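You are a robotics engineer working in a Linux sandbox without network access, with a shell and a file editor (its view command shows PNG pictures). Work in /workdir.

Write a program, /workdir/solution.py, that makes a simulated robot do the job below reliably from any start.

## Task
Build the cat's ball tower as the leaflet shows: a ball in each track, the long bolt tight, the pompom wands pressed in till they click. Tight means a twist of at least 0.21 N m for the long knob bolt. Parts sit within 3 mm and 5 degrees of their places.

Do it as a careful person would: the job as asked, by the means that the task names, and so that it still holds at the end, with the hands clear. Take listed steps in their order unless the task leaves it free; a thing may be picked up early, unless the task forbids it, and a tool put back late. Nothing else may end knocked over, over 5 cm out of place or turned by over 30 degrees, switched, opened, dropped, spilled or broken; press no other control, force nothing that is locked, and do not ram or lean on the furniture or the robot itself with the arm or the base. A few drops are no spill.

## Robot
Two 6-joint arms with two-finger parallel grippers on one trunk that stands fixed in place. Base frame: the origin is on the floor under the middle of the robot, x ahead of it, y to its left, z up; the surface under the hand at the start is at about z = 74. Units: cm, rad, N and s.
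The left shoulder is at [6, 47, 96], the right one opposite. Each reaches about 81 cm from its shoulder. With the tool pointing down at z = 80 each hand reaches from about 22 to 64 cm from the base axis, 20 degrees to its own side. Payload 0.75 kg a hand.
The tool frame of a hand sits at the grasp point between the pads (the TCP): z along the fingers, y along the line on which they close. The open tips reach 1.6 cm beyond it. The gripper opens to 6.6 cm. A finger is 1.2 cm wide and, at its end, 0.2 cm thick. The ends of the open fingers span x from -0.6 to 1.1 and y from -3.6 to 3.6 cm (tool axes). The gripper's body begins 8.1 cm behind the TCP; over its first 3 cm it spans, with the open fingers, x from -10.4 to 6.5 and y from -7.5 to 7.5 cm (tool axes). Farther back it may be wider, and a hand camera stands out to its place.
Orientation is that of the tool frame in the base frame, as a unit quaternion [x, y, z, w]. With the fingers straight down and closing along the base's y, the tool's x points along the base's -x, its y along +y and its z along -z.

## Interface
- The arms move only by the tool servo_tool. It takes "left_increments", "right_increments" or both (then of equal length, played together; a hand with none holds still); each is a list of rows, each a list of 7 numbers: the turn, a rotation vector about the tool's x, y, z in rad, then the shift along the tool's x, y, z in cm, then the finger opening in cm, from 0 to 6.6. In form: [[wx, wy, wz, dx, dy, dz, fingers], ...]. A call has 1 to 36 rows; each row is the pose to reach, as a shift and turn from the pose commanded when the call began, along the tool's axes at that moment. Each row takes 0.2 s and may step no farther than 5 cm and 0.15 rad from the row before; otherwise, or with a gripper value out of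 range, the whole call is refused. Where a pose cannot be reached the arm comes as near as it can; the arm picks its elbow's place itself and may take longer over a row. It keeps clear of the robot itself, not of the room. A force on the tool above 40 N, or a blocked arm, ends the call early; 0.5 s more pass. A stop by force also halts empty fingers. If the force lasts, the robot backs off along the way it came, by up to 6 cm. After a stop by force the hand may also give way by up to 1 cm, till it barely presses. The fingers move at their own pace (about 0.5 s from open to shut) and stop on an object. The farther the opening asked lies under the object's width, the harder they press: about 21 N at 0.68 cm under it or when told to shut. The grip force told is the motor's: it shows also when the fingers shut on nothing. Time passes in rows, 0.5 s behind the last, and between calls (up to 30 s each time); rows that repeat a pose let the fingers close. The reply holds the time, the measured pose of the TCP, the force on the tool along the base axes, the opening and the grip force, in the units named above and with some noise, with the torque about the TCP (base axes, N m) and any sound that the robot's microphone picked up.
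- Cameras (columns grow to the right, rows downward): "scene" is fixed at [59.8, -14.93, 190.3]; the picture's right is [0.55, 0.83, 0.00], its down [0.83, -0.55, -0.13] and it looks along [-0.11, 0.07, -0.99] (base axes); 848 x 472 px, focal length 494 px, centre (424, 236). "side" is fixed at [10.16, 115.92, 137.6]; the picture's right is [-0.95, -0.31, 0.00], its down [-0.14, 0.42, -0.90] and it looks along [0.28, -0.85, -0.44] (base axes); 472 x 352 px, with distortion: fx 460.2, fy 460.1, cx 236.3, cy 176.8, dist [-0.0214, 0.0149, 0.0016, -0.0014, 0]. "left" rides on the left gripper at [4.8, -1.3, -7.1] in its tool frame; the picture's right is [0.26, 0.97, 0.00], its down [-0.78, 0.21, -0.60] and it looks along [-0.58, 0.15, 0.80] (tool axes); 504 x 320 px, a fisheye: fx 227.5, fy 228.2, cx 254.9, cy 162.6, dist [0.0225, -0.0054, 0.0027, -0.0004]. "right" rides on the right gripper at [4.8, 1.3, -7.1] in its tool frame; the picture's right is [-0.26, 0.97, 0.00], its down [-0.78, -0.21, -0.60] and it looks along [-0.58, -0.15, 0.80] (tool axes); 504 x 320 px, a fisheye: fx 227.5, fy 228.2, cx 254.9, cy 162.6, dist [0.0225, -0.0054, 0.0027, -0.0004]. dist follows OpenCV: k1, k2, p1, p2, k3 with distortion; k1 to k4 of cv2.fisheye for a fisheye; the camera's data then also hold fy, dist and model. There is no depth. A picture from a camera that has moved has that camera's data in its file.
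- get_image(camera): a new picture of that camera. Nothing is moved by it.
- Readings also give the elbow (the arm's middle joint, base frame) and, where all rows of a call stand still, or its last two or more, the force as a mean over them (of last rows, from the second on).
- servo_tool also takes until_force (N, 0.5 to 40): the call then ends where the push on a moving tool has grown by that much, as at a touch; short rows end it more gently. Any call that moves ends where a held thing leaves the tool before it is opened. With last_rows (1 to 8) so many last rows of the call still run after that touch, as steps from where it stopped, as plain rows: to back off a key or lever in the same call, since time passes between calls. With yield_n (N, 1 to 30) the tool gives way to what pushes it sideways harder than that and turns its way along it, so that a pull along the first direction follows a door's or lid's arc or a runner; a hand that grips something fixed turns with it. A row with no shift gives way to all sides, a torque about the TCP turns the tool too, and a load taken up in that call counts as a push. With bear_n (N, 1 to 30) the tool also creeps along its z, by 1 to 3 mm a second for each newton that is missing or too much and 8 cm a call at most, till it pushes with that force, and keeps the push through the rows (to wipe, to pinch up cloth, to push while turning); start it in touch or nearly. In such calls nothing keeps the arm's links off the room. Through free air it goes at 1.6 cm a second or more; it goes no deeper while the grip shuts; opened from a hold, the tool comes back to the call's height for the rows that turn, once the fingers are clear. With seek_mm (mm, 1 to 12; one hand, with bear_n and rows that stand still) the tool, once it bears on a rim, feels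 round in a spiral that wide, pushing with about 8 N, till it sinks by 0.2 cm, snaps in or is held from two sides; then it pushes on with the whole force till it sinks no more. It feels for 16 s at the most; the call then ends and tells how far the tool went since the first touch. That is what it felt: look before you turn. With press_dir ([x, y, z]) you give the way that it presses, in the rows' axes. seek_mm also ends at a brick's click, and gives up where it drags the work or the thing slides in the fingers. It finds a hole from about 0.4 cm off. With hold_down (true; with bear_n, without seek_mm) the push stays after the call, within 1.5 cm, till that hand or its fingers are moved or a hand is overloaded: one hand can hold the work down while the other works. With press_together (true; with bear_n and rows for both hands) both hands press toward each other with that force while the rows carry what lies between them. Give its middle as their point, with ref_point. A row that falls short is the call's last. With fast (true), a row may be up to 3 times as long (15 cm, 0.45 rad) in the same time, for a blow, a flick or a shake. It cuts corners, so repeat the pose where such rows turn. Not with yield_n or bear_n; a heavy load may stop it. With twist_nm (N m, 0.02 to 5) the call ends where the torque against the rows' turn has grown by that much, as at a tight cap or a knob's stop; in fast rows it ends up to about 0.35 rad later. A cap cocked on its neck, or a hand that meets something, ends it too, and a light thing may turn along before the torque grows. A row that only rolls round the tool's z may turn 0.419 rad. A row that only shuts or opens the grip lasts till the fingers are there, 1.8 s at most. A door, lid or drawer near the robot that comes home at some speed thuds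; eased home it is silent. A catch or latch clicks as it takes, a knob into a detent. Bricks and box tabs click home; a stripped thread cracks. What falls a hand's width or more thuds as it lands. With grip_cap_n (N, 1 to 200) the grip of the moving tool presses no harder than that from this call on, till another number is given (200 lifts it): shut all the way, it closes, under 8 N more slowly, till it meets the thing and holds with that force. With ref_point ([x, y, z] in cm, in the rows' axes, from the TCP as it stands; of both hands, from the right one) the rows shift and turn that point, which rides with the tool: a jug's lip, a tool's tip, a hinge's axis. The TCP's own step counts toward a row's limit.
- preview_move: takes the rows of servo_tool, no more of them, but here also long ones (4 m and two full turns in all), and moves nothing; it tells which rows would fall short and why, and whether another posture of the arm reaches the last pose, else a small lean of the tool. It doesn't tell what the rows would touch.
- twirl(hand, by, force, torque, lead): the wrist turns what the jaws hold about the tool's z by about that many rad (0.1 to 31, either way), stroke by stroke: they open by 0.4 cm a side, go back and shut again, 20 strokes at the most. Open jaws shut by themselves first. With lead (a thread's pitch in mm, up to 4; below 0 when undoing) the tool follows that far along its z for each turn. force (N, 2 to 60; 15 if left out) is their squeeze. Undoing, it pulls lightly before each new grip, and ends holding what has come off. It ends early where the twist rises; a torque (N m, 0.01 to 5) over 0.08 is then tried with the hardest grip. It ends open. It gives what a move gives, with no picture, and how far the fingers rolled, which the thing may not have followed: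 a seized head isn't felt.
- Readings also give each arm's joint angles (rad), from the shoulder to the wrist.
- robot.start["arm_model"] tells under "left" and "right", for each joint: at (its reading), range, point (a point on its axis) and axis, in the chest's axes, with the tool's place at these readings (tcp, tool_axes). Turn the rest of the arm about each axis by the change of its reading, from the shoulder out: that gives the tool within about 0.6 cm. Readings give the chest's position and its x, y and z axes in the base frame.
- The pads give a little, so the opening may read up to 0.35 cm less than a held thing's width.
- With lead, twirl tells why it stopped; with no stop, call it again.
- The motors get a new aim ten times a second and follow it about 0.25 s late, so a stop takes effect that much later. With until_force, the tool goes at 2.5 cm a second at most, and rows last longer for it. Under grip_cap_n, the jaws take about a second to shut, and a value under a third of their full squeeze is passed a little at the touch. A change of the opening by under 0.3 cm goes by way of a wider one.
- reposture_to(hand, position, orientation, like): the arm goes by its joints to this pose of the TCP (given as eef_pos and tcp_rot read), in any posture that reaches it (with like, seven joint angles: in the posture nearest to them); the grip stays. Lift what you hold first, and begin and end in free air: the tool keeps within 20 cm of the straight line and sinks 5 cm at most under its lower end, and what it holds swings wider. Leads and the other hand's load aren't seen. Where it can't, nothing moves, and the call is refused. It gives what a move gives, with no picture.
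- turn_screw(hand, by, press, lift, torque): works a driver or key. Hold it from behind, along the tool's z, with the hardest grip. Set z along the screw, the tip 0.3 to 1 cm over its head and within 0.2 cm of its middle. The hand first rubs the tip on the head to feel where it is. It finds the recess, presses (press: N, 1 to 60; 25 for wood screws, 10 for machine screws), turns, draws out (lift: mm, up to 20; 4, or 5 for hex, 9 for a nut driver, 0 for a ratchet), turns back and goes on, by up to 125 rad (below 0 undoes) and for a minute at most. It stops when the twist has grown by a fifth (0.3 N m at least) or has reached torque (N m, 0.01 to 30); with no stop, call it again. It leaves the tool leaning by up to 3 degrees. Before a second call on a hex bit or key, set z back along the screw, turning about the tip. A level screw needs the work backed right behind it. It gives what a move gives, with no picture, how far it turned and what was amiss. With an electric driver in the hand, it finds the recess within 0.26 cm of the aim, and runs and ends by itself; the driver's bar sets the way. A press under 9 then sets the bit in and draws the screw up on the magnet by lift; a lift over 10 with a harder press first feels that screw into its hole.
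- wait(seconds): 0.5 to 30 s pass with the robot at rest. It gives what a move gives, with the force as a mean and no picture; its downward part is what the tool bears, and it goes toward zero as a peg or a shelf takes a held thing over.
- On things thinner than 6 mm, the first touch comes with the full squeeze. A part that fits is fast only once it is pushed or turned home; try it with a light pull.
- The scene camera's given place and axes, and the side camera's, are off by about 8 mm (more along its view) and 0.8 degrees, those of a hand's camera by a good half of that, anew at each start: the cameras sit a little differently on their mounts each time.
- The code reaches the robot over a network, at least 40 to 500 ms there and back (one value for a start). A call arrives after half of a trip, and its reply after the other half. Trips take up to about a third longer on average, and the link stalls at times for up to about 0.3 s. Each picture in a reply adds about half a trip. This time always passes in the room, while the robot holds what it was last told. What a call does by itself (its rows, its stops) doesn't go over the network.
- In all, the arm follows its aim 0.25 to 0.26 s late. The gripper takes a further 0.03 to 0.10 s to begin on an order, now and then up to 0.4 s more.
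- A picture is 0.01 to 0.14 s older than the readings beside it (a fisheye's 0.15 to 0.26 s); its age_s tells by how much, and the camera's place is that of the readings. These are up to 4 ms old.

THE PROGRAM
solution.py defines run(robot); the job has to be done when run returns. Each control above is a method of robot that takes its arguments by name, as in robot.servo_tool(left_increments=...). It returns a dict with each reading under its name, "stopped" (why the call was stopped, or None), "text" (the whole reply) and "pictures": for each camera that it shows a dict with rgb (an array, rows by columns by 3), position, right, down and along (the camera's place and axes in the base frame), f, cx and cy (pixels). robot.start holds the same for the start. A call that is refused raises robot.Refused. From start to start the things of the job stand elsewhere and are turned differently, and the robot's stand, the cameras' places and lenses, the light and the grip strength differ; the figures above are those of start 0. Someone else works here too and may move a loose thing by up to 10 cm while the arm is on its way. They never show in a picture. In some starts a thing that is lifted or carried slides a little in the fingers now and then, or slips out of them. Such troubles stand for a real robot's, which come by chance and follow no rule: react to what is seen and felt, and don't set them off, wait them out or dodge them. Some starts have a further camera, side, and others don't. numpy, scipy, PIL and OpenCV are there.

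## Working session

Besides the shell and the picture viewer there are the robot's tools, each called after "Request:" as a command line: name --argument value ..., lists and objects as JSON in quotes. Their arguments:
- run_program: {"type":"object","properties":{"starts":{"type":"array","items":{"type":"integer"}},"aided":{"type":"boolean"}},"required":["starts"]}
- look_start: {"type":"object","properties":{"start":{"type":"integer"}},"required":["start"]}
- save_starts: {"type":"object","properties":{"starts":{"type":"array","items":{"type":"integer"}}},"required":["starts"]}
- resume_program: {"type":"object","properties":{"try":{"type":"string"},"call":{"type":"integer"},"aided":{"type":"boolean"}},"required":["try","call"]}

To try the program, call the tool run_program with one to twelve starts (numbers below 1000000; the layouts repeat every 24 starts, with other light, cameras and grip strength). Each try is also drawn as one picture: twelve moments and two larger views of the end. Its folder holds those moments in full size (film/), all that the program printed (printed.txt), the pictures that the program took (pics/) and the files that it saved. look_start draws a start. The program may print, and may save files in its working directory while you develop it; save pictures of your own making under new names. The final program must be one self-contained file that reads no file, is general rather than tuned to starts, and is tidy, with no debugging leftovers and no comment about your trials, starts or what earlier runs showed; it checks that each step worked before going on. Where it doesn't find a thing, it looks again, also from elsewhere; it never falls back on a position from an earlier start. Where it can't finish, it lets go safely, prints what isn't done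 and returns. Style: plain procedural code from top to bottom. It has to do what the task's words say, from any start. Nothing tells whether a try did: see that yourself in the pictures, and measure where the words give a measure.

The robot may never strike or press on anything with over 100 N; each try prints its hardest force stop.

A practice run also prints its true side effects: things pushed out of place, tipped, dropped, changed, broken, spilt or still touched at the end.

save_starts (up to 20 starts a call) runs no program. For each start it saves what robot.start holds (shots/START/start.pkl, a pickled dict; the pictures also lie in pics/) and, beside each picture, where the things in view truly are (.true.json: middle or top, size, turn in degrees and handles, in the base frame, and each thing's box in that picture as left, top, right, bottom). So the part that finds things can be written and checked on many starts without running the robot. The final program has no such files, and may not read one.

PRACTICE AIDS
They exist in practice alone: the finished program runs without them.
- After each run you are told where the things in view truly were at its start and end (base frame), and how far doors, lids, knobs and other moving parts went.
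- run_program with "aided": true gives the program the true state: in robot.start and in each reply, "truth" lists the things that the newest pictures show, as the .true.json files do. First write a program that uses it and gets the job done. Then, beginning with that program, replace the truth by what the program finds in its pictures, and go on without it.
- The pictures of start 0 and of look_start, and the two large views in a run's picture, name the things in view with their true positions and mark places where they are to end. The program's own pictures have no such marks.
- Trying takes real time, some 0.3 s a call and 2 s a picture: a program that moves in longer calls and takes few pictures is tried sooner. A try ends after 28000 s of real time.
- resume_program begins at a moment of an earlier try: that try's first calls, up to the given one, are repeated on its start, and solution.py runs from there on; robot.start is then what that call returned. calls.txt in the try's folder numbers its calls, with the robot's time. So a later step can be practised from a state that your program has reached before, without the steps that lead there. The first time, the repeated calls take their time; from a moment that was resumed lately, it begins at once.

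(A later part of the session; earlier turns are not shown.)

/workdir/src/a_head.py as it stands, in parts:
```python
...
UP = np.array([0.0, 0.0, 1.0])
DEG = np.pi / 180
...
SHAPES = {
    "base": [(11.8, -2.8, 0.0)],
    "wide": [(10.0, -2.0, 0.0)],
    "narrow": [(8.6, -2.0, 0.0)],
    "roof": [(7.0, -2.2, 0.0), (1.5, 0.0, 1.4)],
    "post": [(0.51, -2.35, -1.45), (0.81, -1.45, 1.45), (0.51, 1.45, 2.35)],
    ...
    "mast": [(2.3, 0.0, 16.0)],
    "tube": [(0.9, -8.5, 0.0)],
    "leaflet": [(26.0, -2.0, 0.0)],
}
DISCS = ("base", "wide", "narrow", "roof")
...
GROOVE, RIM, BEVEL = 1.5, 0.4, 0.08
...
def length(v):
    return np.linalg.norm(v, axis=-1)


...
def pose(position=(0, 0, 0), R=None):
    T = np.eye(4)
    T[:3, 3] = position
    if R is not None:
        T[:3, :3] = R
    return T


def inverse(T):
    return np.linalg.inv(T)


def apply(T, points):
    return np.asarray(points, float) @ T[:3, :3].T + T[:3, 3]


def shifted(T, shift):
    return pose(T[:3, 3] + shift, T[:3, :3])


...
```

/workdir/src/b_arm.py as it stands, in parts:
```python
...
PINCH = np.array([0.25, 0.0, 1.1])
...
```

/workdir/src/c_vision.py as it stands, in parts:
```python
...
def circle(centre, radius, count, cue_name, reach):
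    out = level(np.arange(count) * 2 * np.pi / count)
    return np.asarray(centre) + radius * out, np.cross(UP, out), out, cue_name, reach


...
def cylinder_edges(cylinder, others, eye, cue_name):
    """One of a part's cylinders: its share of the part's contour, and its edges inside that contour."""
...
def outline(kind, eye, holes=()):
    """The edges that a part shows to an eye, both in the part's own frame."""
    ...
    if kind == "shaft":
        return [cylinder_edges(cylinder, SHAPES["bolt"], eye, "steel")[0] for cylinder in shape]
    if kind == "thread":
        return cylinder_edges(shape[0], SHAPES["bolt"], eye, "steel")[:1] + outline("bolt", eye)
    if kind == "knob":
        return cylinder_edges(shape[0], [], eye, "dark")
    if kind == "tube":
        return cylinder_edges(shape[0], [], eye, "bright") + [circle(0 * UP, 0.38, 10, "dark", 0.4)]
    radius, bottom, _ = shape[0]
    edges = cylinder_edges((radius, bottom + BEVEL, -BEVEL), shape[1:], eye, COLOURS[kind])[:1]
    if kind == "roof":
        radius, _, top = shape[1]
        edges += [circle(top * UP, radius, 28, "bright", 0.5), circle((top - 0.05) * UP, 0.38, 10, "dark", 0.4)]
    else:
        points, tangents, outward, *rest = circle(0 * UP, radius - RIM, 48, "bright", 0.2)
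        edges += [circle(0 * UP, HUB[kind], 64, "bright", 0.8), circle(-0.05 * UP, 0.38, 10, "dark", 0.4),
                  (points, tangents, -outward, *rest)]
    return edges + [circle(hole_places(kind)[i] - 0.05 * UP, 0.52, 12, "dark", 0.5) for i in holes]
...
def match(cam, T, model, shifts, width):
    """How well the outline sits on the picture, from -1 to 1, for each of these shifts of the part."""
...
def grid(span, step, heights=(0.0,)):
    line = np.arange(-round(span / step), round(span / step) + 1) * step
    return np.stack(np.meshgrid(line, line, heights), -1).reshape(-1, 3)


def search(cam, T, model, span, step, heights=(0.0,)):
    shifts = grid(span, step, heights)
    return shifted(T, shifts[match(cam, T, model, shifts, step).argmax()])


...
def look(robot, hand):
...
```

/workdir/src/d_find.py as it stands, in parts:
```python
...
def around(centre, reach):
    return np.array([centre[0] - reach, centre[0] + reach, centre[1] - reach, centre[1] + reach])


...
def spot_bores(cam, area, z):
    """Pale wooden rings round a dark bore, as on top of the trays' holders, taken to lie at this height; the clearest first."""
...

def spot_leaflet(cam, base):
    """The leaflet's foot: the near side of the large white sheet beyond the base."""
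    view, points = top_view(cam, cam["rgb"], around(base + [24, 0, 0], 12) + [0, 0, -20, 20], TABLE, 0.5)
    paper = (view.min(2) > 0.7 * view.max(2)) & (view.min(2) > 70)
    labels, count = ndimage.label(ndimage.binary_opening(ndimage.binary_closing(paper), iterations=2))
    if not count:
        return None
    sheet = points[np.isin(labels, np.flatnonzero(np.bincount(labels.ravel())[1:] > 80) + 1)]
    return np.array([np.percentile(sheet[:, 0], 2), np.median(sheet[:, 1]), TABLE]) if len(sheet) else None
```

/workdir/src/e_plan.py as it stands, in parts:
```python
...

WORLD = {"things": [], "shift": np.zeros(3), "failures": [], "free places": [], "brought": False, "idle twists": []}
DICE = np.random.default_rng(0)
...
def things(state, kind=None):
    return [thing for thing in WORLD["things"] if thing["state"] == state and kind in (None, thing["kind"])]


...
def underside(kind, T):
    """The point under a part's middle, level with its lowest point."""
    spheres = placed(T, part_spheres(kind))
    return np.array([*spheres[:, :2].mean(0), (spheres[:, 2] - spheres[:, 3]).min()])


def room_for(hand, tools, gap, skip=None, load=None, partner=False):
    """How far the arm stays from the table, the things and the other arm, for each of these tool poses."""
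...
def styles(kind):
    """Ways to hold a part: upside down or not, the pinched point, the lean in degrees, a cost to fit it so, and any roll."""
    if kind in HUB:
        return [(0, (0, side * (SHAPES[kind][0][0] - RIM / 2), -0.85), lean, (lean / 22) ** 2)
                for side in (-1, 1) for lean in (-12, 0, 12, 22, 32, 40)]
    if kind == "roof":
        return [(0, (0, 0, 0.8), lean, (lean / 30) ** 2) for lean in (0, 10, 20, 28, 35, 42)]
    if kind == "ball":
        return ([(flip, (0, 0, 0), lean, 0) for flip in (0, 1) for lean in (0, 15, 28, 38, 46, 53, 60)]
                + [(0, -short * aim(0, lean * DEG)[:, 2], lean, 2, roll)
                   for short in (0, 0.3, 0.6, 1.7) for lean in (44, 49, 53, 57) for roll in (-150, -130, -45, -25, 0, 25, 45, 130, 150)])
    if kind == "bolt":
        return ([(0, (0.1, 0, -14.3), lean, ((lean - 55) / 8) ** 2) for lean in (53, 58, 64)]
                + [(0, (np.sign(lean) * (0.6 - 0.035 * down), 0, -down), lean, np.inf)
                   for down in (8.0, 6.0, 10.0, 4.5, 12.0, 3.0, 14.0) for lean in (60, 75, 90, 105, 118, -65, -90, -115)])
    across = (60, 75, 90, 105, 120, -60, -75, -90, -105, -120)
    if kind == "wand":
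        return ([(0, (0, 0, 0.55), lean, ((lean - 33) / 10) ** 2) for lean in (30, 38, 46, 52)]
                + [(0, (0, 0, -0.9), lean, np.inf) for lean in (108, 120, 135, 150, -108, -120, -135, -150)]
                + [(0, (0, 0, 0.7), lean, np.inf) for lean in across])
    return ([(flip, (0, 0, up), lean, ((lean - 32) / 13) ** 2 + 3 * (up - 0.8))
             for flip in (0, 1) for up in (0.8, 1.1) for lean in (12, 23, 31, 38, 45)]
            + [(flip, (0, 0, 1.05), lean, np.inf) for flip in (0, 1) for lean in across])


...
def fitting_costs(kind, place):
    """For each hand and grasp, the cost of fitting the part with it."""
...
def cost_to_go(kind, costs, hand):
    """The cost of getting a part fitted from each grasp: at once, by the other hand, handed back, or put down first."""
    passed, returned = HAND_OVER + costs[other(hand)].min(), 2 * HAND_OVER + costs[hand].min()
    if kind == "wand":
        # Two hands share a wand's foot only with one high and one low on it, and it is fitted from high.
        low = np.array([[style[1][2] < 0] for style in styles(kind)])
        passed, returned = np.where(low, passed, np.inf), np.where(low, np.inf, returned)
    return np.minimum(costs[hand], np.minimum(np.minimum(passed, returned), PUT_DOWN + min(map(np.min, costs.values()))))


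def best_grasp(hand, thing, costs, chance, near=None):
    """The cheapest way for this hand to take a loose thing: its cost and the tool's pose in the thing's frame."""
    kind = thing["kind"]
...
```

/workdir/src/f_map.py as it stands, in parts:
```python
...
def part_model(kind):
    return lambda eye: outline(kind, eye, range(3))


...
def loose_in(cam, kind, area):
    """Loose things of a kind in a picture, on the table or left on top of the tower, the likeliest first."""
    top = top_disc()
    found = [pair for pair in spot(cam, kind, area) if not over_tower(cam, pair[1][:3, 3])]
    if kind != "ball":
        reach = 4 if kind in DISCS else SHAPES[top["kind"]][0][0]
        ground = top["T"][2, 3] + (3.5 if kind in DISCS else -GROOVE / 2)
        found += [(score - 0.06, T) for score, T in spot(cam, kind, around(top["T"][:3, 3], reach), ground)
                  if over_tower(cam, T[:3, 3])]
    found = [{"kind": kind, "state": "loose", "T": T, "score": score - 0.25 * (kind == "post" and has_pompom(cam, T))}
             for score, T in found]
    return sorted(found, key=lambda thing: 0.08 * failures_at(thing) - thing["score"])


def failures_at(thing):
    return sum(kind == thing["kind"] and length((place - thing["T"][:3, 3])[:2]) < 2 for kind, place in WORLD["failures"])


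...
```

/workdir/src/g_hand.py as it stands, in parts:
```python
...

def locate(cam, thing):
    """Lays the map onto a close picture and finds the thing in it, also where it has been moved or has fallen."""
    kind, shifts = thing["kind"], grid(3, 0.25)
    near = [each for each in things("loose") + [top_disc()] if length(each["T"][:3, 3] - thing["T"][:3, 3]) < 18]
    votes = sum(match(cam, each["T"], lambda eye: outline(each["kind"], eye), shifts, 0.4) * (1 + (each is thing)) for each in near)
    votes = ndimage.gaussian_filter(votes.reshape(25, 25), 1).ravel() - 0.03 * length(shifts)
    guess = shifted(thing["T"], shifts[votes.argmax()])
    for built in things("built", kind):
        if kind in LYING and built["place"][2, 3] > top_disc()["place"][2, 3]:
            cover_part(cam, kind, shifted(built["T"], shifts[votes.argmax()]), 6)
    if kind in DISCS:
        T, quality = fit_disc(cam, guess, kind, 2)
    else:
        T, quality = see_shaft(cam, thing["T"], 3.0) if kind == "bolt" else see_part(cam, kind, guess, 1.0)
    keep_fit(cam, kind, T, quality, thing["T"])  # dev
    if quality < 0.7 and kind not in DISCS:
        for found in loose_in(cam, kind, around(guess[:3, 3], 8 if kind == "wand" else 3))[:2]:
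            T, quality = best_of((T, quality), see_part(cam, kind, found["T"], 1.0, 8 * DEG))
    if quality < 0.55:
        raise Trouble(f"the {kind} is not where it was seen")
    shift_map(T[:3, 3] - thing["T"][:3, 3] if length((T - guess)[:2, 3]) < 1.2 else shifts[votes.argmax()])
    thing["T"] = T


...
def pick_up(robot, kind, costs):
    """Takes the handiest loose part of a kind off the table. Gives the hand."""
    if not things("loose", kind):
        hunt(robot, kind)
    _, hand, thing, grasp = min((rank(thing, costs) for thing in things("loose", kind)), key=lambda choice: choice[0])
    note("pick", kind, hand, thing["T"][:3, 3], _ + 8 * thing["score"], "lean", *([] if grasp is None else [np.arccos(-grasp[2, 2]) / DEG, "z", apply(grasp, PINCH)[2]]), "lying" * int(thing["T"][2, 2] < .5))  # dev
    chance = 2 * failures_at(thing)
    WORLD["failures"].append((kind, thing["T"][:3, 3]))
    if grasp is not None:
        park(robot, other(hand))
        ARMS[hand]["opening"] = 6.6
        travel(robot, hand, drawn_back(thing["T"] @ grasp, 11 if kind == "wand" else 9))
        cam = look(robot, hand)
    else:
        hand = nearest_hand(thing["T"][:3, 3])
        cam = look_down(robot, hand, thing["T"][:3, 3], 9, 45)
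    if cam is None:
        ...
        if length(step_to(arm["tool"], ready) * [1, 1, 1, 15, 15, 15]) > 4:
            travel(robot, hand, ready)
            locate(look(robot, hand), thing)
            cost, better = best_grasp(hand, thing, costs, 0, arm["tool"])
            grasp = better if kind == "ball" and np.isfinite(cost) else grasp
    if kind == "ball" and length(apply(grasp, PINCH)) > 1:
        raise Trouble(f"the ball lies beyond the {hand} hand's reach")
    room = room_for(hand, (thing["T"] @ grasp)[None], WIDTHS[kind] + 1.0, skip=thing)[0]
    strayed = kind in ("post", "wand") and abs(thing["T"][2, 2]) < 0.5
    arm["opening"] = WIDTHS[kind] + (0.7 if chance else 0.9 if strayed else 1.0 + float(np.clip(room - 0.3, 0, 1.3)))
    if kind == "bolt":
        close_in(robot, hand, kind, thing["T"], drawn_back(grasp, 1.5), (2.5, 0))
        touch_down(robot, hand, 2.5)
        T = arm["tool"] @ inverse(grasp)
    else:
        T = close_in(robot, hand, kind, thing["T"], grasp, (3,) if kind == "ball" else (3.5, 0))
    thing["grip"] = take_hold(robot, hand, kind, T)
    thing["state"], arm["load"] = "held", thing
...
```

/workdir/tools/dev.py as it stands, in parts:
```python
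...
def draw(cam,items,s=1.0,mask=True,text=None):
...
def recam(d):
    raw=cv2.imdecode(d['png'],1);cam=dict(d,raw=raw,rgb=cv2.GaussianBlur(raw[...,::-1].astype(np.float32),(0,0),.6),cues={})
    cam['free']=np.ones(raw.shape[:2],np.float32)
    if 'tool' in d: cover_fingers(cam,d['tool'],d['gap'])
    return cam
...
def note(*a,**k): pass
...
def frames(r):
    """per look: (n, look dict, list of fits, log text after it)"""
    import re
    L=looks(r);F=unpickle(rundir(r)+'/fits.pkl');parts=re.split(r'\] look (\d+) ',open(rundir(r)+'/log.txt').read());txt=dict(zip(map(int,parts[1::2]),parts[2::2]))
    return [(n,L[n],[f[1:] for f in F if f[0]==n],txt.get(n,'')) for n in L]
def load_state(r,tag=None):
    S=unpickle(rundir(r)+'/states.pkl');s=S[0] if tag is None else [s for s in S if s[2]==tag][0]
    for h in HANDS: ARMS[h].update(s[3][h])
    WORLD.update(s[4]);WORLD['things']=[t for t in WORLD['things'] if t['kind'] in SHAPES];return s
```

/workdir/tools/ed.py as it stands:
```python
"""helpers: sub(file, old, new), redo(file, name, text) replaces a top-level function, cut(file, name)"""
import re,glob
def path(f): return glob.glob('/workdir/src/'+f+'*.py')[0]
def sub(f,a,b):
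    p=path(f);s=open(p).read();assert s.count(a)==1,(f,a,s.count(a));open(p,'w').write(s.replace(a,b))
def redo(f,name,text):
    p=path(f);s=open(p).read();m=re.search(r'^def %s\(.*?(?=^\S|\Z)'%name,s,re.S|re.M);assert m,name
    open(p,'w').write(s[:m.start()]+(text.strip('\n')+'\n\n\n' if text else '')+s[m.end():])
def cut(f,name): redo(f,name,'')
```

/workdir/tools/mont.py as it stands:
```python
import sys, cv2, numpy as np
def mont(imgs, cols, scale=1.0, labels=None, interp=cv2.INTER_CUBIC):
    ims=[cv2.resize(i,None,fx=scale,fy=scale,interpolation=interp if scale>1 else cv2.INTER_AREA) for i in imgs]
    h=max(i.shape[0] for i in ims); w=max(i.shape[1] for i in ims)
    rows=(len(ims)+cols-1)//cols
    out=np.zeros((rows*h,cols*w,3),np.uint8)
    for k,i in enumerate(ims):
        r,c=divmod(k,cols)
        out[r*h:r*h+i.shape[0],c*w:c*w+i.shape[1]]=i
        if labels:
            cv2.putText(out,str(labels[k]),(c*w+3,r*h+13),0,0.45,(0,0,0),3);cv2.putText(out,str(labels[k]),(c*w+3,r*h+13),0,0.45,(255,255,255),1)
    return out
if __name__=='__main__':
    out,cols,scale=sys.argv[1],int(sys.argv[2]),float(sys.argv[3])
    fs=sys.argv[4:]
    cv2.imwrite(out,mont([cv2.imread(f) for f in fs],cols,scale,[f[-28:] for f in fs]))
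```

```bash
cd /workdir && cat > tools/t.py <<'E'
from dev import *
import re
SHAPES['cup']=[(0.9,-1.2,0.0)]
def cupm(eye): return [circle(0*UP,.9,24,'bright',.4),circle(0*UP,.5,12,'dark',.4)]
ims=[]
for r in sorted(glob.glob('runs/01[3-6]_*')):
    txt=open(r+'/log.txt').read()
    if 'lying' not in txt: continue
    L=None
    for m in re.finditer(r'pick (post|wand) .* lying',txt):
        k=re.search(r'\] look (\d+) ',txt[m.end():])
        if not k: continue
        n=int(k.group(1))
        if L is None: L={n:(d,f) for n,d,f,t in frames(r)}
        d,f=L[n];f=[x for x in f if x[0]==m.group(1)]
        if not f or 'tool' not in d: continue
        T=max(f,key=lambda x:x[2])[1];cam=recam(d);top=underside(m.group(1),T)[2]+1.2
        t=time.time();P=spot_bores(cam,around(T[:3,3],8),top);dt=time.time()-t
        q=[round(float(match(cam,pose(p),cupm,grid(.3,.1),.2).max()),2) for p in P]
        print(r,n,len(P),q,round(dt,2))
        ims.append(draw(cam,[(pose(p),cupm) for p in P],.75,False,f'{r[5:]}:{n}'))
print(len(ims))
ims=ims[-24:]
while len(ims)%4: ims.append(ims[0]*0)
cv2.imwrite('v/a.png',np.vstack([np.hstack(ims[i:i+4]) for i in range(0,len(ims),4)]))
E
python3 tools/t.py
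```

```text
runs/015_start49 233 0 [] 0.01
runs/015_start49 244 0 [] 0.01
runs/015_start49 279 0 [] 0.01
runs/015_start51 73 5 [0.91, 0.91, 0.89, 0.18, 0.9] 0.01
runs/015_start51 153 0 [] 0.01
runs/015_start56 90 0 [] 0.01
runs/015_start56 129 1 [0.91] 0.01
runs/015_start57 13 0 [] 0.01
runs/015_start57 17 0 [] 0.01
runs/015_start57 265 0 [] 0.01
runs/015_start57 267 0 [] 0.01
runs/015_start57 269 0 [] 0.01
runs/015_start57 272 0 [] 0.01
runs/015_start57 275 0 [] 0.01
runs/015_start57 278 0 [] 0.01
runs/015_start61 80 3 [0.91, 0.91, 0.91] 0.01
runs/015_start61 134 3 [0.91, 0.91, 0.91] 0.01
runs/015_start61 155 0 [] 0.01
runs/015_start61 161 0 [] 0.01
runs/015_start69 30 0 [] 0.01
runs/015_start69 34 1 [0.91] 0.01
runs/015_start69 149 0 [] 0.01
runs/015_start69 199 0 [] 0.01
runs/015_start70 131 3 [0.91, 0.91, 0.91] 0.01
runs/015_start70 146 1 [0.91] 0.01
runs/015_start70 150 1 [0.91] 0.01
runs/016_start78 108 1 [0.91] 0.01
runs/016_start83 153 3 [0.91, 0.91, 0.91] 0.01
runs/016_start86 128 1 [0.86] 0.01
runs/016_start86 156 2 [0.84, 0.91] 0.01
runs/016_start86 161 3 [0.91, 0.86, 0.91] 0.01
runs/016_start86 170 3 [0.91, 0.86, 0.9] 0.01
runs/016_start86 177 5 [0.91, 0.91, 0.85, 0.91, 0.05] 0.01
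runs/016_start92 113 2 [0.91, 0.91] 0.01
runs/016_start92 128 0 [] 0.01
runs/016_start92 241 0 [] 0.01
runs/016_start95 79 6 [0.91, 0.91, 0.91, 0.91, 0.18, 0.15] 0.01
runs/016_start95 112 1 [0.91] 0.01
runs/016_start95 127 1 [0.91] 0.01
39
```

View /workdir/v/a.png

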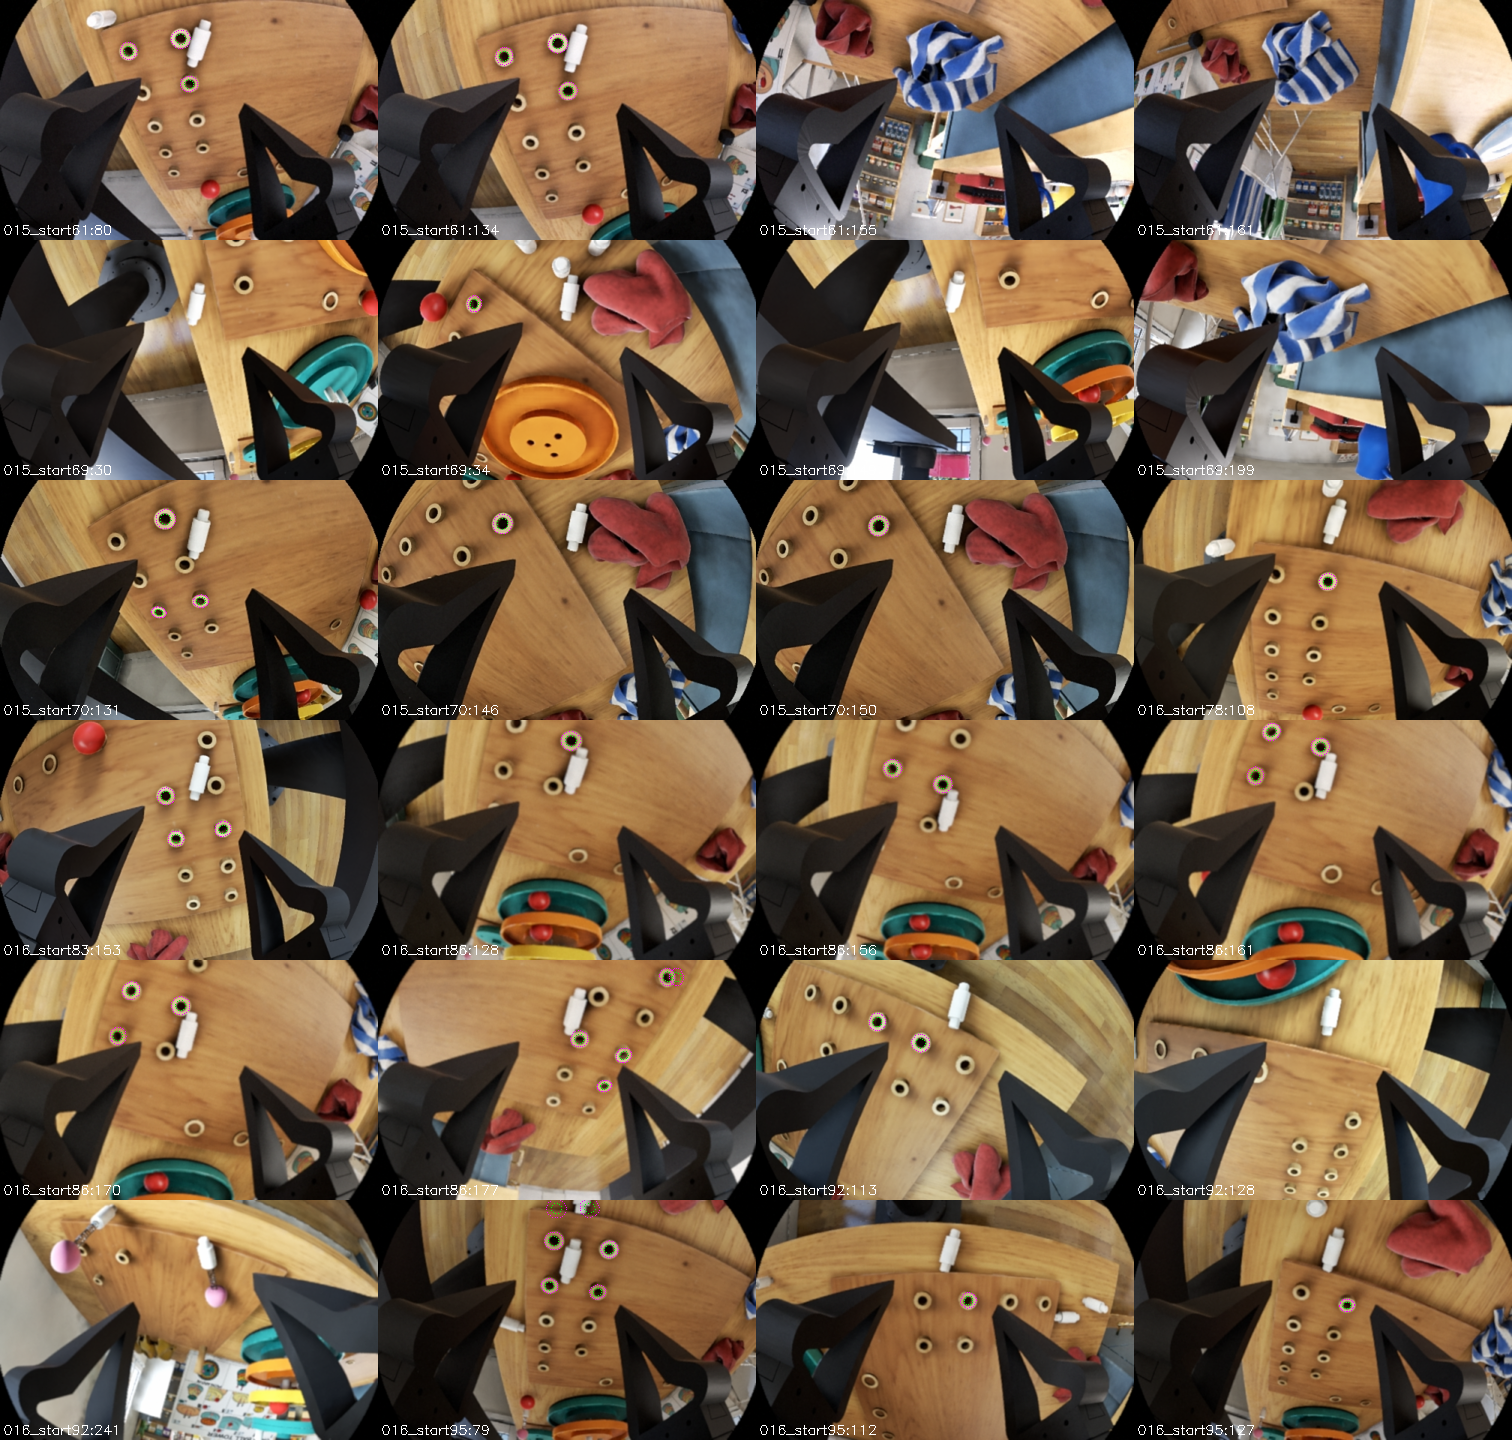

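```bash
cd /workdir && python3 - <<'E'
import sys; sys.path.insert(0,'tools')
from ed import *
sub('a','''    "tube": [(0.9, -8.5, 0.0)],
''','''    "tube": [(0.9, -8.5, 0.0)],
    "cup": [(0.9, -1.2, 0.0)],
''')
sub('c','''    radius, bottom, _ = shape[0]
    edges = cylinder_edges((radius, bottom + BEVEL''','''    if kind == "cup":
        return [circle(0 * UP, shape[0][0], 32, "bright", 0.4), circle(0 * UP, 0.5, 24, "dark", 0.4)]
    radius, bottom, _ = shape[0]
    edges = cylinder_edges((radius, bottom + BEVEL''')
sub('d','''def spot_leaflet(cam, base):''','''def spot_cups(cam, ground):
    """The trays' low holders round a point on the ground, in a close picture."""
    T, shifts = pose(ground - SHAPES["cup"][0][1] * UP), grid(5.4, 0.12)
    scores = ndimage.gaussian_filter(match(cam, T, lambda eye: outline("cup", eye), shifts, 0.2).reshape(91, 91), 0.7)
    return [shifted(T, shift) for shift in shifts[((scores > 0.6) & (scores == ndimage.maximum_filter(scores, 15))).ravel()]]


def spot_leaflet(cam, base):''')
E
cat > tools/t.py <<'E'
from dev import *
import re
cupm=part_model('cup')
ims=[]
for r in sorted(glob.glob('runs/01[3-6]_*')):
    txt=open(r+'/log.txt').read()
    if 'lying' not in txt: continue
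    L=None
    for m in re.finditer(r'pick (post|wand) .* lying',txt):
        k=re.search(r'\] look (\d+) ',txt[m.end():])
        if not k: continue
        n=int(k.group(1))
        if L is None: L={n:(d,f) for n,d,f,t in frames(r)}
        d,f=L[n];f=[x for x in f if x[0]==m.group(1)]
        if not f or 'tool' not in d: continue
        T=max(f,key=lambda x:x[2])[1];cam=recam(d)
        t=time.time();P=spot_cups(cam,underside(m.group(1),T));dt=time.time()-t
        q=[round(float(match(cam,p,cupm,np.zeros((1,3)),.2).max()),2) for p in P]
        print(r,n,len(P),q,round(dt,2))
        ims.append(draw(cam,[(p,cupm) for p in P],.6,False,f'{r[5:]}:{n}'))
print(len(ims))
ims=ims[-25:]
while len(ims)%5: ims.append(ims[0]*0)
cv2.imwrite('v/a.png',np.vstack([np.hstack(ims[i:i+5]) for i in range(0,len(ims),5)]))
E
python3 tools/t.py | awk '$3>0'
```

```text
runs/015_start51 73 2 [0.91, 0.91] 0.02
runs/015_start61 80 2 [0.91, 0.91] 0.02
runs/015_start61 134 2 [0.91, 0.91] 0.02
runs/015_start70 131 2 [0.88, 0.91] 0.02
runs/016_start83 153 3 [0.91, 0.91, 0.91] 0.02
runs/016_start86 128 2 [0.91, 0.86] 0.02
runs/016_start86 156 2 [0.91, 0.84] 0.02
runs/016_start86 161 2 [0.91, 0.86] 0.02
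runs/016_start86 170 2 [0.91, 0.86] 0.02
runs/016_start86 177 2 [0.91, 0.84] 0.02
runs/016_start92 113 2 [0.91, 0.91] 0.02
runs/016_start95 79 4 [0.91, 0.91, 0.91, 0.91] 0.02
runs/016_start95 112 1 [0.87] 0.02
```

View /workdir/v/a.png

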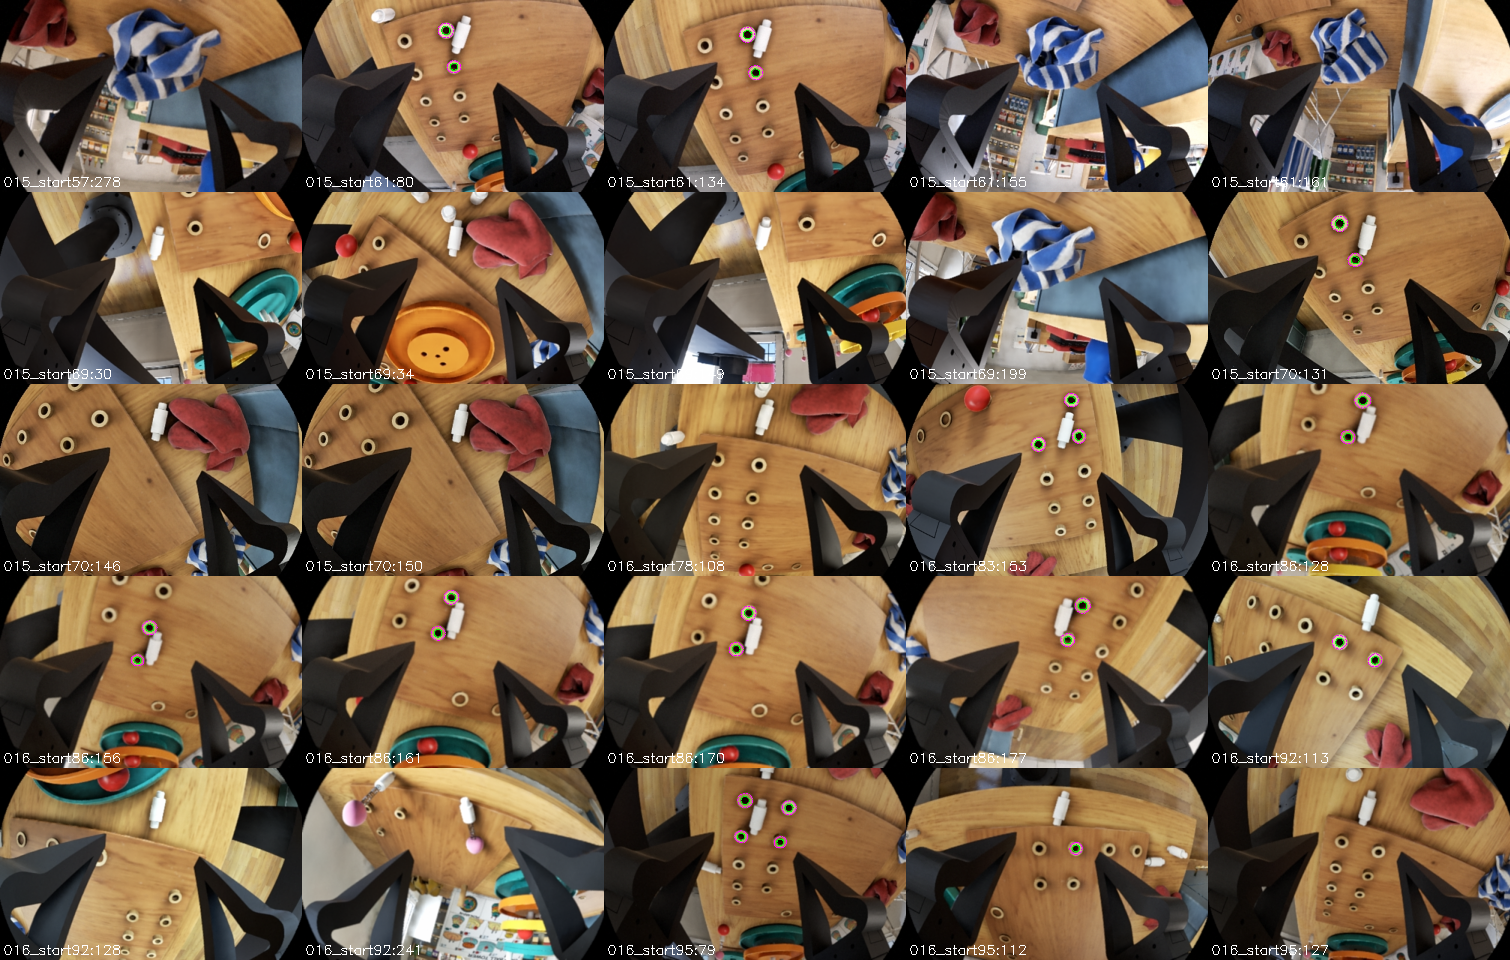

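```bash
cd /workdir && cat src/b_arm.py
```

```text
# ---------------------------------------------------------------- arms

UPPER_ARM, FOREARM, HAND_LENGTH, SHOULDER_ZERO = 30.594, 30.0, 19.98, 1.375
LOWEST = np.array([-2.25, -1.15, 0.3, -2.55, 0.08, -3.02])
HIGHEST = np.array([2.25, 1.218, 2.75, 2.55, 2.17, 3.02])
RESERVE = np.array([0.09, 0.003, 0.08, 0.09, 0.05, 0.09])
SOFTNESS = np.array([4.0, 4.0, 5.0, 10.0, 8.0, 10.0]) / 1000
PINCH = np.array([0.25, 0.0, 1.1])
# Cross-sections of a finger: z, least x, greatest x, inner y, outer y.
FINGER = np.array([(1.6, -0.25, 0.75, 0.0, 0.2), (-0.5, -1.0, 1.2, 0.2, 1.1), (-2.8, -1.83, 1.66, 0.43, 2.1),
                   (-3.7, -2.15, 1.9, 0.5, 2.4), (-4.6, -2.5, 2.7, 0.55, 2.6), (-5.6, -2.8, 3.05, 0.6, 2.7),
                   (-6.4, -2.8, 3.0, 0.6, 2.8), (-8.0, -2.8, 2.7, 0.6, 3.2)])
# Spheres (x, y, z, radius) round the rest of the hand.
PALM = np.array([(0, y, -9.8, 2.5) for y in (-5.3, -2.7, 0, 2.7, 5.3)]
                + [(5.4, y, -8.1, 1.4) for y in (-1.3, 1.3)] + [(-8.8, y, -11.9, 3.0) for y in (-0.7, 0.7)]
                + [(-0.5, 0, -12, 3.7), (0, 0, -16, 3.5), (0, 0, -20, 4.0)])
# An arm's tilt turns its tool's orientation as read into the one it really has; all poses here are the real ones.
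ARMS = {hand: {"tilt": np.eye(3)} for hand in HANDS}
SOUNDS = []


class Trouble(Exception):
    """A step did not work out."""


# A picture with nothing of use in it can also leave the sums without a result.
MISHAPS = (Trouble, ValueError, IndexError, ArithmeticError, cv2.error)


def other(hand):
    return "left" if hand == "right" else "right"


def tool_pose(hand, q):
    waist = rot_z(q[0])
    forearm = waist @ rot_y(q[1] + q[2] - np.pi / 2)
    R = forearm @ rot_x(q[3]) @ rot_y(q[4]) @ rot_x(q[5]) @ rot_y(np.pi / 2)
    upper = waist @ rot_y(q[1] - SHOULDER_ZERO)
    reach = UPPER_ARM * upper[:, 0] + FOREARM * forearm[:, 0] + HAND_LENGTH * R[:, 2]
    return pose(ARMS[hand]["shoulder"] + reach, ARMS[hand]["tilt"] @ R)


def joints(hand, T):
    """Joint angles for one pose or many; beyond its reach the arm is stretched."""
    R = ARMS[hand]["tilt"].T @ T[..., :3, :3]
    wrist = T[..., :3, 3] - HAND_LENGTH * R[..., 2] - ARMS[hand]["shoulder"]
    waist = np.arctan2(wrist[..., 1], wrist[..., 0])
    rise = np.arcsin(wrist[..., 2] / length(wrist))
    d = np.clip(length(wrist), 5, 60.45)
    above = np.arccos((UPPER_ARM ** 2 + d * d - FOREARM ** 2) / (2 * UPPER_ARM * d))
    dip = np.arccos((FOREARM ** 2 + d * d - UPPER_ARM ** 2) / (2 * FOREARM * d)) - rise
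    out = level(waist)
    x = out * np.cos(dip)[..., None] - UP * np.sin(dip)[..., None]
    z = out * np.sin(dip)[..., None] + UP * np.cos(dip)[..., None]
    W = np.stack([x, level(waist + np.pi / 2), z], -2) @ R
    shoulder = SHOULDER_ZERO - rise - above
    return np.stack([waist, shoulder, np.pi / 2 - shoulder + dip, np.arctan2(W[..., 1, 2], -W[..., 2, 2]),
                     np.arccos(np.clip(W[..., 0, 2], -1, 1)), np.arctan2(W[..., 0, 1], -W[..., 0, 0])], -1)


def slack(hand, T):
    """The least angle by which the joints stay inside their working range; below zero out of reach."""
    q = joints(hand, T)
    return (np.minimum(q - LOWEST, HIGHEST - q) - RESERVE).min(-1)


def strain(hand, T):
    """A cost for joints near their limits and for a wrist that is nearly straight; infinite out of reach."""
    margin, bend = slack(hand, T), joints(hand, T)[..., 4]
    return np.where(margin > 0, 80 * np.maximum(0.3 - margin, 0) ** 2 + 30 * np.maximum(0.62 - bend, 0) ** 2, np.inf)


def jacobian_at(hand, q):
    T = tool_pose(hand, q)
    return np.array([step_to(T, tool_pose(hand, q + d)) for d in np.eye(6) * 1e-4]).T / 1e-4


def friction(hand, q):
    """By how much each joint's command has to lead it: the middle and the half width of the band in which it sticks."""
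    out = max(length((apply(tool_pose(hand, q), [0, 0, -14]) - ARMS[hand]["shoulder"])[:2]) - 31, -8)
    return (np.array([0, -0.65 * out, 1, 0, -2, 0]) / 1000, np.array([3.5, 15 + 0.32 * out, 6, 3, 4, 3]) / 1000)


def listen(reply):
    if reply.get("heard"):
        SOUNDS.append(str(reply["heard"]))
    return reply


def take_readings(reply):
    for hand, arm in ARMS.items():
        arm["tool"] = pose(reply[hand + "_eef_pos"], arm["tilt"] @ Rotation.from_quat(reply[hand + "_tcp_rot"]).as_matrix())
        arm["gap"] = reply[hand + "_finger_gap"]
        arm["force"] = np.array(reply[hand + "_contact_force"])
        arm["torque"] = np.array(reply[hand + "_wrist_torque"])
    return listen(reply)


def set_up_arms(robot):
    take_readings(robot.start)
    for hand, arm in ARMS.items():
        shoulder = np.add(robot.start["arm_model"][hand]["point"][1], robot.start["chest position"])
        arm.update(shoulder=shoulder, command=arm["tool"], opening=6.6, drift=np.zeros(6), play=np.zeros(6), trust=0.5, load=None)
        arm["eye"] = camera(robot.start["pictures"][hand])
        arm["eye"]["T"] = arm["mount"] = find_mount(arm["eye"], hand, arm["gap"])
        cover_fingers(arm["eye"], np.eye(4), 6.6)


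def forget_command(hand):
    """After a call that ends by itself the command lies near the tool; the next free move tells the rest."""
    ARMS[hand].update(command=ARMS[hand]["tool"], trust=0.0)


def resting(hand):
    """Whether something bears the tool up with more force than the joints' friction can feign."""
    return ARMS[hand]["force"][2] > 17


def row(hand, T):
    arm = ARMS[hand]
    step, axes = step_to(arm["command"], T), arm["command"][:3, :3].T
    return [float(value) for value in (*axes @ step[3:], *axes @ arm["tilt"] @ step[:3], arm["opening"])]


def send(robot, hand, commands, **options):
    """Plays commanded poses, one a row. Gives the last reply."""
    arm = ARMS[hand]
    rows = [arm["command"]]
    for T in commands:
        start, step = rows[-1], step_to(rows[-1], T)
        count = int(max(length(step[:3]) / 4.9, length(step[3:]) / 0.147)) + 1
        rows += [nudged(start, step * (k + 1) / count) for k in range(count)]
    for first in range(1, len(rows), 36):
        part = rows[first:first + 36]
        try:
            reply = take_readings(robot.servo_tool(**{hand + "_increments": [row(hand, T) for T in part]}, **options))
        except robot.Refused as refusal:
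            raise Trouble(f"a move was refused: {refusal}")
        arm["command"] = part[-1]
        short = any("out of reach" in name for name in reply)
        if reply["stopped"] or short:
            forget_command(hand)
            break
    if arm["load"] and arm["gap"] < 0.4 * WIDTHS[arm["load"]["kind"]] - 0.06:
        arm["load"]["state"], arm["load"] = "loose", None
        raise Trouble("a part slipped out of the fingers")
    if short or reply["stopped"] and not options:
        raise Trouble("the arm was stopped on its way")
    return reply


def follow(robot, hand, path, push=None, rest=1, free=True, **options):
    """Takes the joints along a path, one entry a row, leading each by its friction and by a wanted push (N)."""
    arm = ARMS[hand]
    start = joints(hand, arm["tool"])
    middle, band = friction(hand, start)
    state = np.clip((joints(hand, arm["command"]) - start - arm["drift"] - middle) / band, -1, 1)
    path = np.array([start] + list(path))
    commands = []
    for k in range(1, len(path)):
        state = np.clip(state + (path[min(k + 1, len(path) - 1)] - path[k - 1]) / 0.001, -1, 1)
        middle, band = friction(hand, path[k])
        q = path[k] + middle + band * state + arm["drift"]
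        if push is not None:
            q = q + SOFTNESS * (jacobian_at(hand, path[k])[:3].T @ push[k - 1]) / 100
        commands.append(tool_pose(hand, np.clip(q, LOWEST, HIGHEST)))
    arm["play"] = state
    reply = send(robot, hand, commands + commands[-1:] * rest, **options)
    if free and not reply["stopped"] and not resting(hand):
        miss = np.clip(path[-1] - joints(hand, arm["tool"]), -0.04, 0.04)
        arm["drift"] = np.clip(arm["drift"] + (1 - arm["trust"]) * miss * (np.abs(state) > 0.9), -0.06, 0.06)
        arm["trust"] = 0.5
    return reply


def paced(hand, path, speed):
    """Picks rows from a finely divided joint path so that the tool starts and stops gently."""
    poses = [tool_pose(hand, q) for q in path]
    steps = np.array([step_to(a, b) for a, b in zip(poses, poses[1:])])
    cost = np.max([length(steps[:, :3]), length(steps[:, 3:]) * 32, np.abs(np.diff(path, axis=0)).max(1) * 26], 0)
    along = np.r_[0, np.cumsum(cost + 1e-6)]
    count = 1
    while True:
        k = np.arange(count)
        strides = np.minimum(speed * np.minimum(0.3 + 0.5 * k, 0.15 + 0.35 * k[::-1]), speed)
        if strides.sum() >= along[-1]:
            break
        count += 1
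    marks = np.cumsum(strides) * along[-1] / strides.sum()
    return np.array([np.interp(marks, along, joint) for joint in np.transpose(path)]).T


def line(A, B, count):
    step = step_to(A, B)
    return np.array([nudged(A, step * share) for share in np.linspace(0, 1, count)])


def glide(robot, hand, goal, speed=2.5, **options):
    """A straight move; speed in cm a row."""
    return follow(robot, hand, paced(hand, joints(hand, line(ARMS[hand]["tool"], goal, 16)), speed), **options)


def miss_at(hand, goal, point):
    """The shift and turn that a point riding with the tool still has to make."""
    return step_to(ARMS[hand]["tool"] @ pose(point), goal @ pose(point))


def inch(robot, hand, miss, point):
    """One small step, made mostly by the joints that need not turn back for it."""
    arm = ARMS[hand]
    q = joints(hand, arm["tool"])
    jacobian = jacobian_at(hand, q)
    jacobian[:3] += np.cross(jacobian[3:].T, arm["tool"][:3, :3] @ point).T
    weight = np.array([30, 30, 12, 45, 45, 60])
    reluctance = np.array([150, 60, 100, 40, 40, 20]) + np.array([225, 900, 150, 60, 60, 30]) * [1 - arm["play"], 1 + arm["play"]]
    system = np.vstack([np.hstack([jacobian, -jacobian]) * weight[:, None], np.diag(reluctance.ravel())])
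    step = np.subtract(*nnls(system, np.r_[miss * weight, np.zeros(12)])[0].reshape(2, 6))
    play = np.where(np.abs(step) > 0.0006, np.sign(step), arm["play"])
    step = np.clip(step, -0.03, 0.03) + 0.6 * friction(hand, q)[1] * (play - arm["play"])
    arm["play"] = play
    send(robot, hand, [tool_pose(hand, np.clip(joints(hand, arm["command"]) + step, LOWEST, HIGHEST))])


def trim(robot, hand, goal, point=PINCH, within=0.1):
    for _ in range(4):
        miss = miss_at(hand, goal, point)
        note("trim", miss * [1, 1, 1, 57, 57, 57])  # dev
        if length(miss * [1, 1, 0.6, 0, 0, 2]) < within or ARMS[hand]["force"][2] > 12 and miss[2] < 0:
            break
        inch(robot, hand, miss, point)


def settle(robot, hand, goal, point=PINCH, within=0.1, speed=1.5):
    """A straight move that ends exactly."""
    for _ in range(2):
        glide(robot, hand, goal, speed)
        if length(miss_at(hand, goal, point)[:3]) < 0.5 or resting(hand):
            break
    trim(robot, hand, goal, point, within)


def adjust(robot, hand, goal, point=PINCH, within=0.12):
    """Like settle, but by small steps alone where the tool is nearly there."""
    far = length(miss_at(hand, goal, point) * [1, 1, 1, 12, 12, 12]) > 0.6
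    (settle if far else trim)(robot, hand, goal, point, within)


def relax(robot, hand, kept=0.0):
    """Eases the push off the tool where it stands, but for this share of it."""
    arm = ARMS[hand]
    q = joints(hand, arm["tool"])
    limp = q + friction(hand, q)[0] + arm["drift"]
    push = joints(hand, arm["command"]) - limp
    send(robot, hand, [tool_pose(hand, limp + share * push) for share in np.linspace(1, kept, 5)[1:]])


def stretched(hand, T, most):
    """The pose, leant outward about the finger ends as little as it takes to keep the shoulder off its stop."""
    point = apply(T, PINCH)
    axis = level(bearing(point - ARMS[hand]["shoulder"]) - np.pi / 2)
    poses = np.array([pinching(point, rot(lean * axis) @ T[:3, :3]) for lean in np.linspace(0, most, 25)])
    return poses[np.maximum(joints(hand, poses)[:, 1], HIGHEST[1] - 0.003).argmin()]


def touch_down(robot, hand, way):
    """Goes on along the fingers, this far at most, until they rest on the table."""
    arm, start = ARMS[hand], ARMS[hand]["tool"]
    for depth in np.arange(0.6, way, 0.3):
        goal = stretched(hand, drawn_back(start, -depth), 15 * DEG)
        if joints(hand, goal)[1] > HIGHEST[1]:
            break
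        follow(robot, hand, [np.clip(joints(hand, goal), LOWEST, HIGHEST)], free=False)
        note("touch", depth, miss_at(hand, goal, PINCH)[:3], arm["force"])  # dev
        if arm["force"][2] > 11 and miss_at(hand, goal, PINCH)[2] < -0.3:
            return relax(robot, hand)


def fingers(robot, hand, opening, **options):
    ARMS[hand]["opening"] = float(np.clip(opening, 0, 6.6))
    return send(robot, hand, [ARMS[hand]["command"]] * 2, **options)


def aim(heading, lean=0.0):
    """The tool pointing down with its camera facing the heading, the fingers swung that way by lean."""
    return rot_z(heading) @ rot_y(-lean) @ np.diag([-1.0, 1.0, -1.0])


def hand_spheres(gap):
    """Spheres (x, y, z, radius) in the tool's frame that stand for a hand; its fingers are bare points."""
    heights = np.array([1.6, 1.1, 0.5, -0.2, -1.0, -1.9, -2.8, -3.7, -4.6, -5.6, -6.8])
    x0, x1, y0, y1 = (np.interp(-heights, -FINGER[:, 0], column) for column in FINGER.T[1:])
    points = [np.stack([x, side * (gap / 2 + y), heights, 0 * x], 1)
              for side in (-1, 1) for x in (x0, (x0 + x1) / 2, x1) for y in (y0, y1)]
    return np.vstack(points + [PALM])


def placed(T, spheres):
    """Spheres that ride on one pose or many, in the base frame."""
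    centres = spheres[:, :3] @ np.swapaxes(T[..., :3, :3], -1, -2) + T[..., None, :3, 3]
    return np.concatenate([centres, np.broadcast_to(spheres[:, 3:], centres.shape[:-1] + (1,))], -1)


def link_spheres(hand, T):
    q = joints(hand, T)
    shoulder, wrist = ARMS[hand]["shoulder"], T[..., None, :3, 3] - HAND_LENGTH * T[..., None, :3, 2]
    rise = SHOULDER_ZERO - q[..., 1:2]
    elbow = (shoulder + UPPER_ARM * (level(q[..., 0]) * np.cos(rise) + UP * np.sin(rise)))[..., None, :]
    shares = np.linspace(0, 1, 7)[:-1, None]
    centres = np.concatenate([shoulder + (elbow - shoulder) * shares, elbow + (wrist - elbow) * shares], -2)
    return np.concatenate([centres, np.full(centres.shape[:-1] + (1,), 4.3)], -1)


def pinching(point, R):
    """The tool's pose with this orientation and the middle of its finger ends on this point."""
    return pose(np.asarray(point, float) - R @ PINCH, R)


def drawn_back(T, distance):
    return T @ pose(-distance * UP)
```

```bash
cd /workdir && python3 - <<'E'
import sys; sys.path.insert(0,'tools')
from ed import *
sub('g','''    WORLD["failures"].append((kind, thing["T"][:3, 3]))
''','''    for record in ("failures", "absences"):
        WORLD[record].append((kind, thing["T"][:3, 3]))
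''')
sub('g','''    locate(cam, thing)
    cost, grasp = best_grasp(hand, thing, costs, chance, arm["tool"])
''','''    locate(cam, thing)
    WORLD["absences"].pop()
    lying = kind in ("post", "wand") and abs(thing["T"][2, 2]) < 0.5
    if lying:
        WORLD["things"] += [{"kind": "cup", "state": "fixed", "T": T} for T in spot_cups(cam, underside(kind, thing["T"]))]
    cost, grasp = best_grasp(hand, thing, costs, chance, arm["tool"])
    if lying: note("cups", len(things("fixed", "cup")), cost, apply(grasp, PINCH)[2])  # dev
''')
sub('g','''    strayed = kind in ("post", "wand") and abs(thing["T"][2, 2]) < 0.5
''','')
sub('g','0.9 if strayed else','0.9 if lying else')
sub('e','''WORLD = {"things": [], "shift": np.zeros(3), "failures": [], "free places": [], "brought": False, "idle twists": []}''',
'''WORLD = {"things": [], "shift": np.zeros(3), "failures": [], "absences": [], "free places": [], "brought": False,
         "idle twists": []}''')
sub('f','''    return sorted(found, key=lambda thing: 0.08 * failures_at(thing) - thing["score"])


def failures_at(thing):
    return sum(kind == thing["kind"] and length((place - thing["T"][:3, 3])[:2]) < 2 for kind, place in WORLD["failures"])
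''','''    return sorted(found, key=lambda thing: 0.025 * failures_at(thing) + 0.06 * failures_at(thing, "absences") - thing["score"])


def failures_at(thing, record="failures"):
    """How often taking a thing here has failed; or how often it was not even there at a close look."""
    return sum(kind == thing["kind"] and length((place - thing["T"][:3, 3])[:2]) < 2 for kind, place in WORLD[record])
''')
sub('e','''            + [(flip, (0, 0, 1.05), lean, np.inf) for flip in (0, 1) for lean in across])''',
'''            + [(flip, (0, 0, up), lean, np.inf) for flip, up in ((0, 1.05), (1, 1.05), (0, 0)) for lean in across])''')
sub('e','''        passed, returned = np.where(low, passed, np.inf), np.where(low, np.inf, returned)
''','''        passed, returned = np.where(low, passed, np.inf), np.where(low, np.inf, returned)
    if kind == "post":
        # A post held by its middle leaves no room for the other hand.
        middle = np.array([[style[1][2] == 0] for style in styles(kind)])
        passed, returned = np.where(middle, np.inf, passed), np.where(middle, np.inf, returned)
''')
E
cat > tools/t.py <<'E'
from dev import *
for r,tag,ns in (('016_86',12,(156,161,170,177)),('016_95',5,(79,)),('016_83',11,(153,)),('015_61',5,(80,)),('015_70',10,(131,))):
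    load_state(r,tag);WORLD.setdefault('absences',[])
    F={n:(d,f) for n,d,f,t in frames(r)}
    kind,place=WORLD['steps'][tag];costs=fitting_costs('post',place)
    for n in ns:
        d,f=F[n];cam=recam(d);T=max([x for x in f if x[0]=='post'],key=lambda x:x[2])[1]
        WORLD['things']=things('built');thing={'kind':'post','state':'loose','T':T};WORLD['things'].append(thing)
        c0,g0=best_grasp('left',thing,costs,0,d['tool'])
        cups=spot_cups(cam,underside('post',T));WORLD['things']+=[{'kind':'cup','state':'fixed','T':C} for C in cups]
        c1,g1=best_grasp('left',thing,costs,0,d['tool'])
        rm=lambda g:room_for('left',(T@g)[None],2.6,skip=thing)[0]
        print(r,n,[apply(inverse(T),C[:3,3])[2].round(1) for C in cups],'before',round(c0,1),apply(g0,PINCH)[2].round(2),rm(g0).round(2),'after',round(c1,1),apply(g1,PINCH)[2].round(2),rm(g1).round(2),np.round(np.arccos(-g1[2,2])/DEG))
E
python3 tools/t.py
```

```text
016_86 156 [np.float64(2.1), np.float64(-2.9)] before 6.4 1.05 -0.41 after 9.2 -1.05 0.37 90.0
016_86 161 [np.float64(2.1), np.float64(-2.8)] before 6.5 -1.05 0.22 after 11.5 -1.05 0.22 75.0
016_86 170 [np.float64(2.1), np.float64(-2.7)] before 6.6 -1.05 0.1 after 15.1 -1.05 0.1 75.0
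016_86 177 [np.float64(2.1), np.float64(-2.7)] before 7.0 -1.05 0.04 after 15.4 -1.05 0.12 75.0
016_95 79 [np.float64(3.1), np.float64(2.6), np.float64(-1.9), np.float64(-2.4)] before 5.8 1.05 0.38 after 8.6 1.05 0.38 90.0
016_83 153 [np.float64(4.1), np.float64(-0.3), np.float64(-2.6)] before 6.2 -1.05 -0.46 after 21.5 1.05 -0.09 105.0
015_61 80 [np.float64(4.3), np.float64(-0.0)] before 6.0 1.05 -0.35 after 24.2 1.05 -0.08 105.0
015_70 131 [np.float64(3.3), np.float64(-0.9)] before 5.9 1.05 0.6 after 7.5 1.05 0.6 90.0
```

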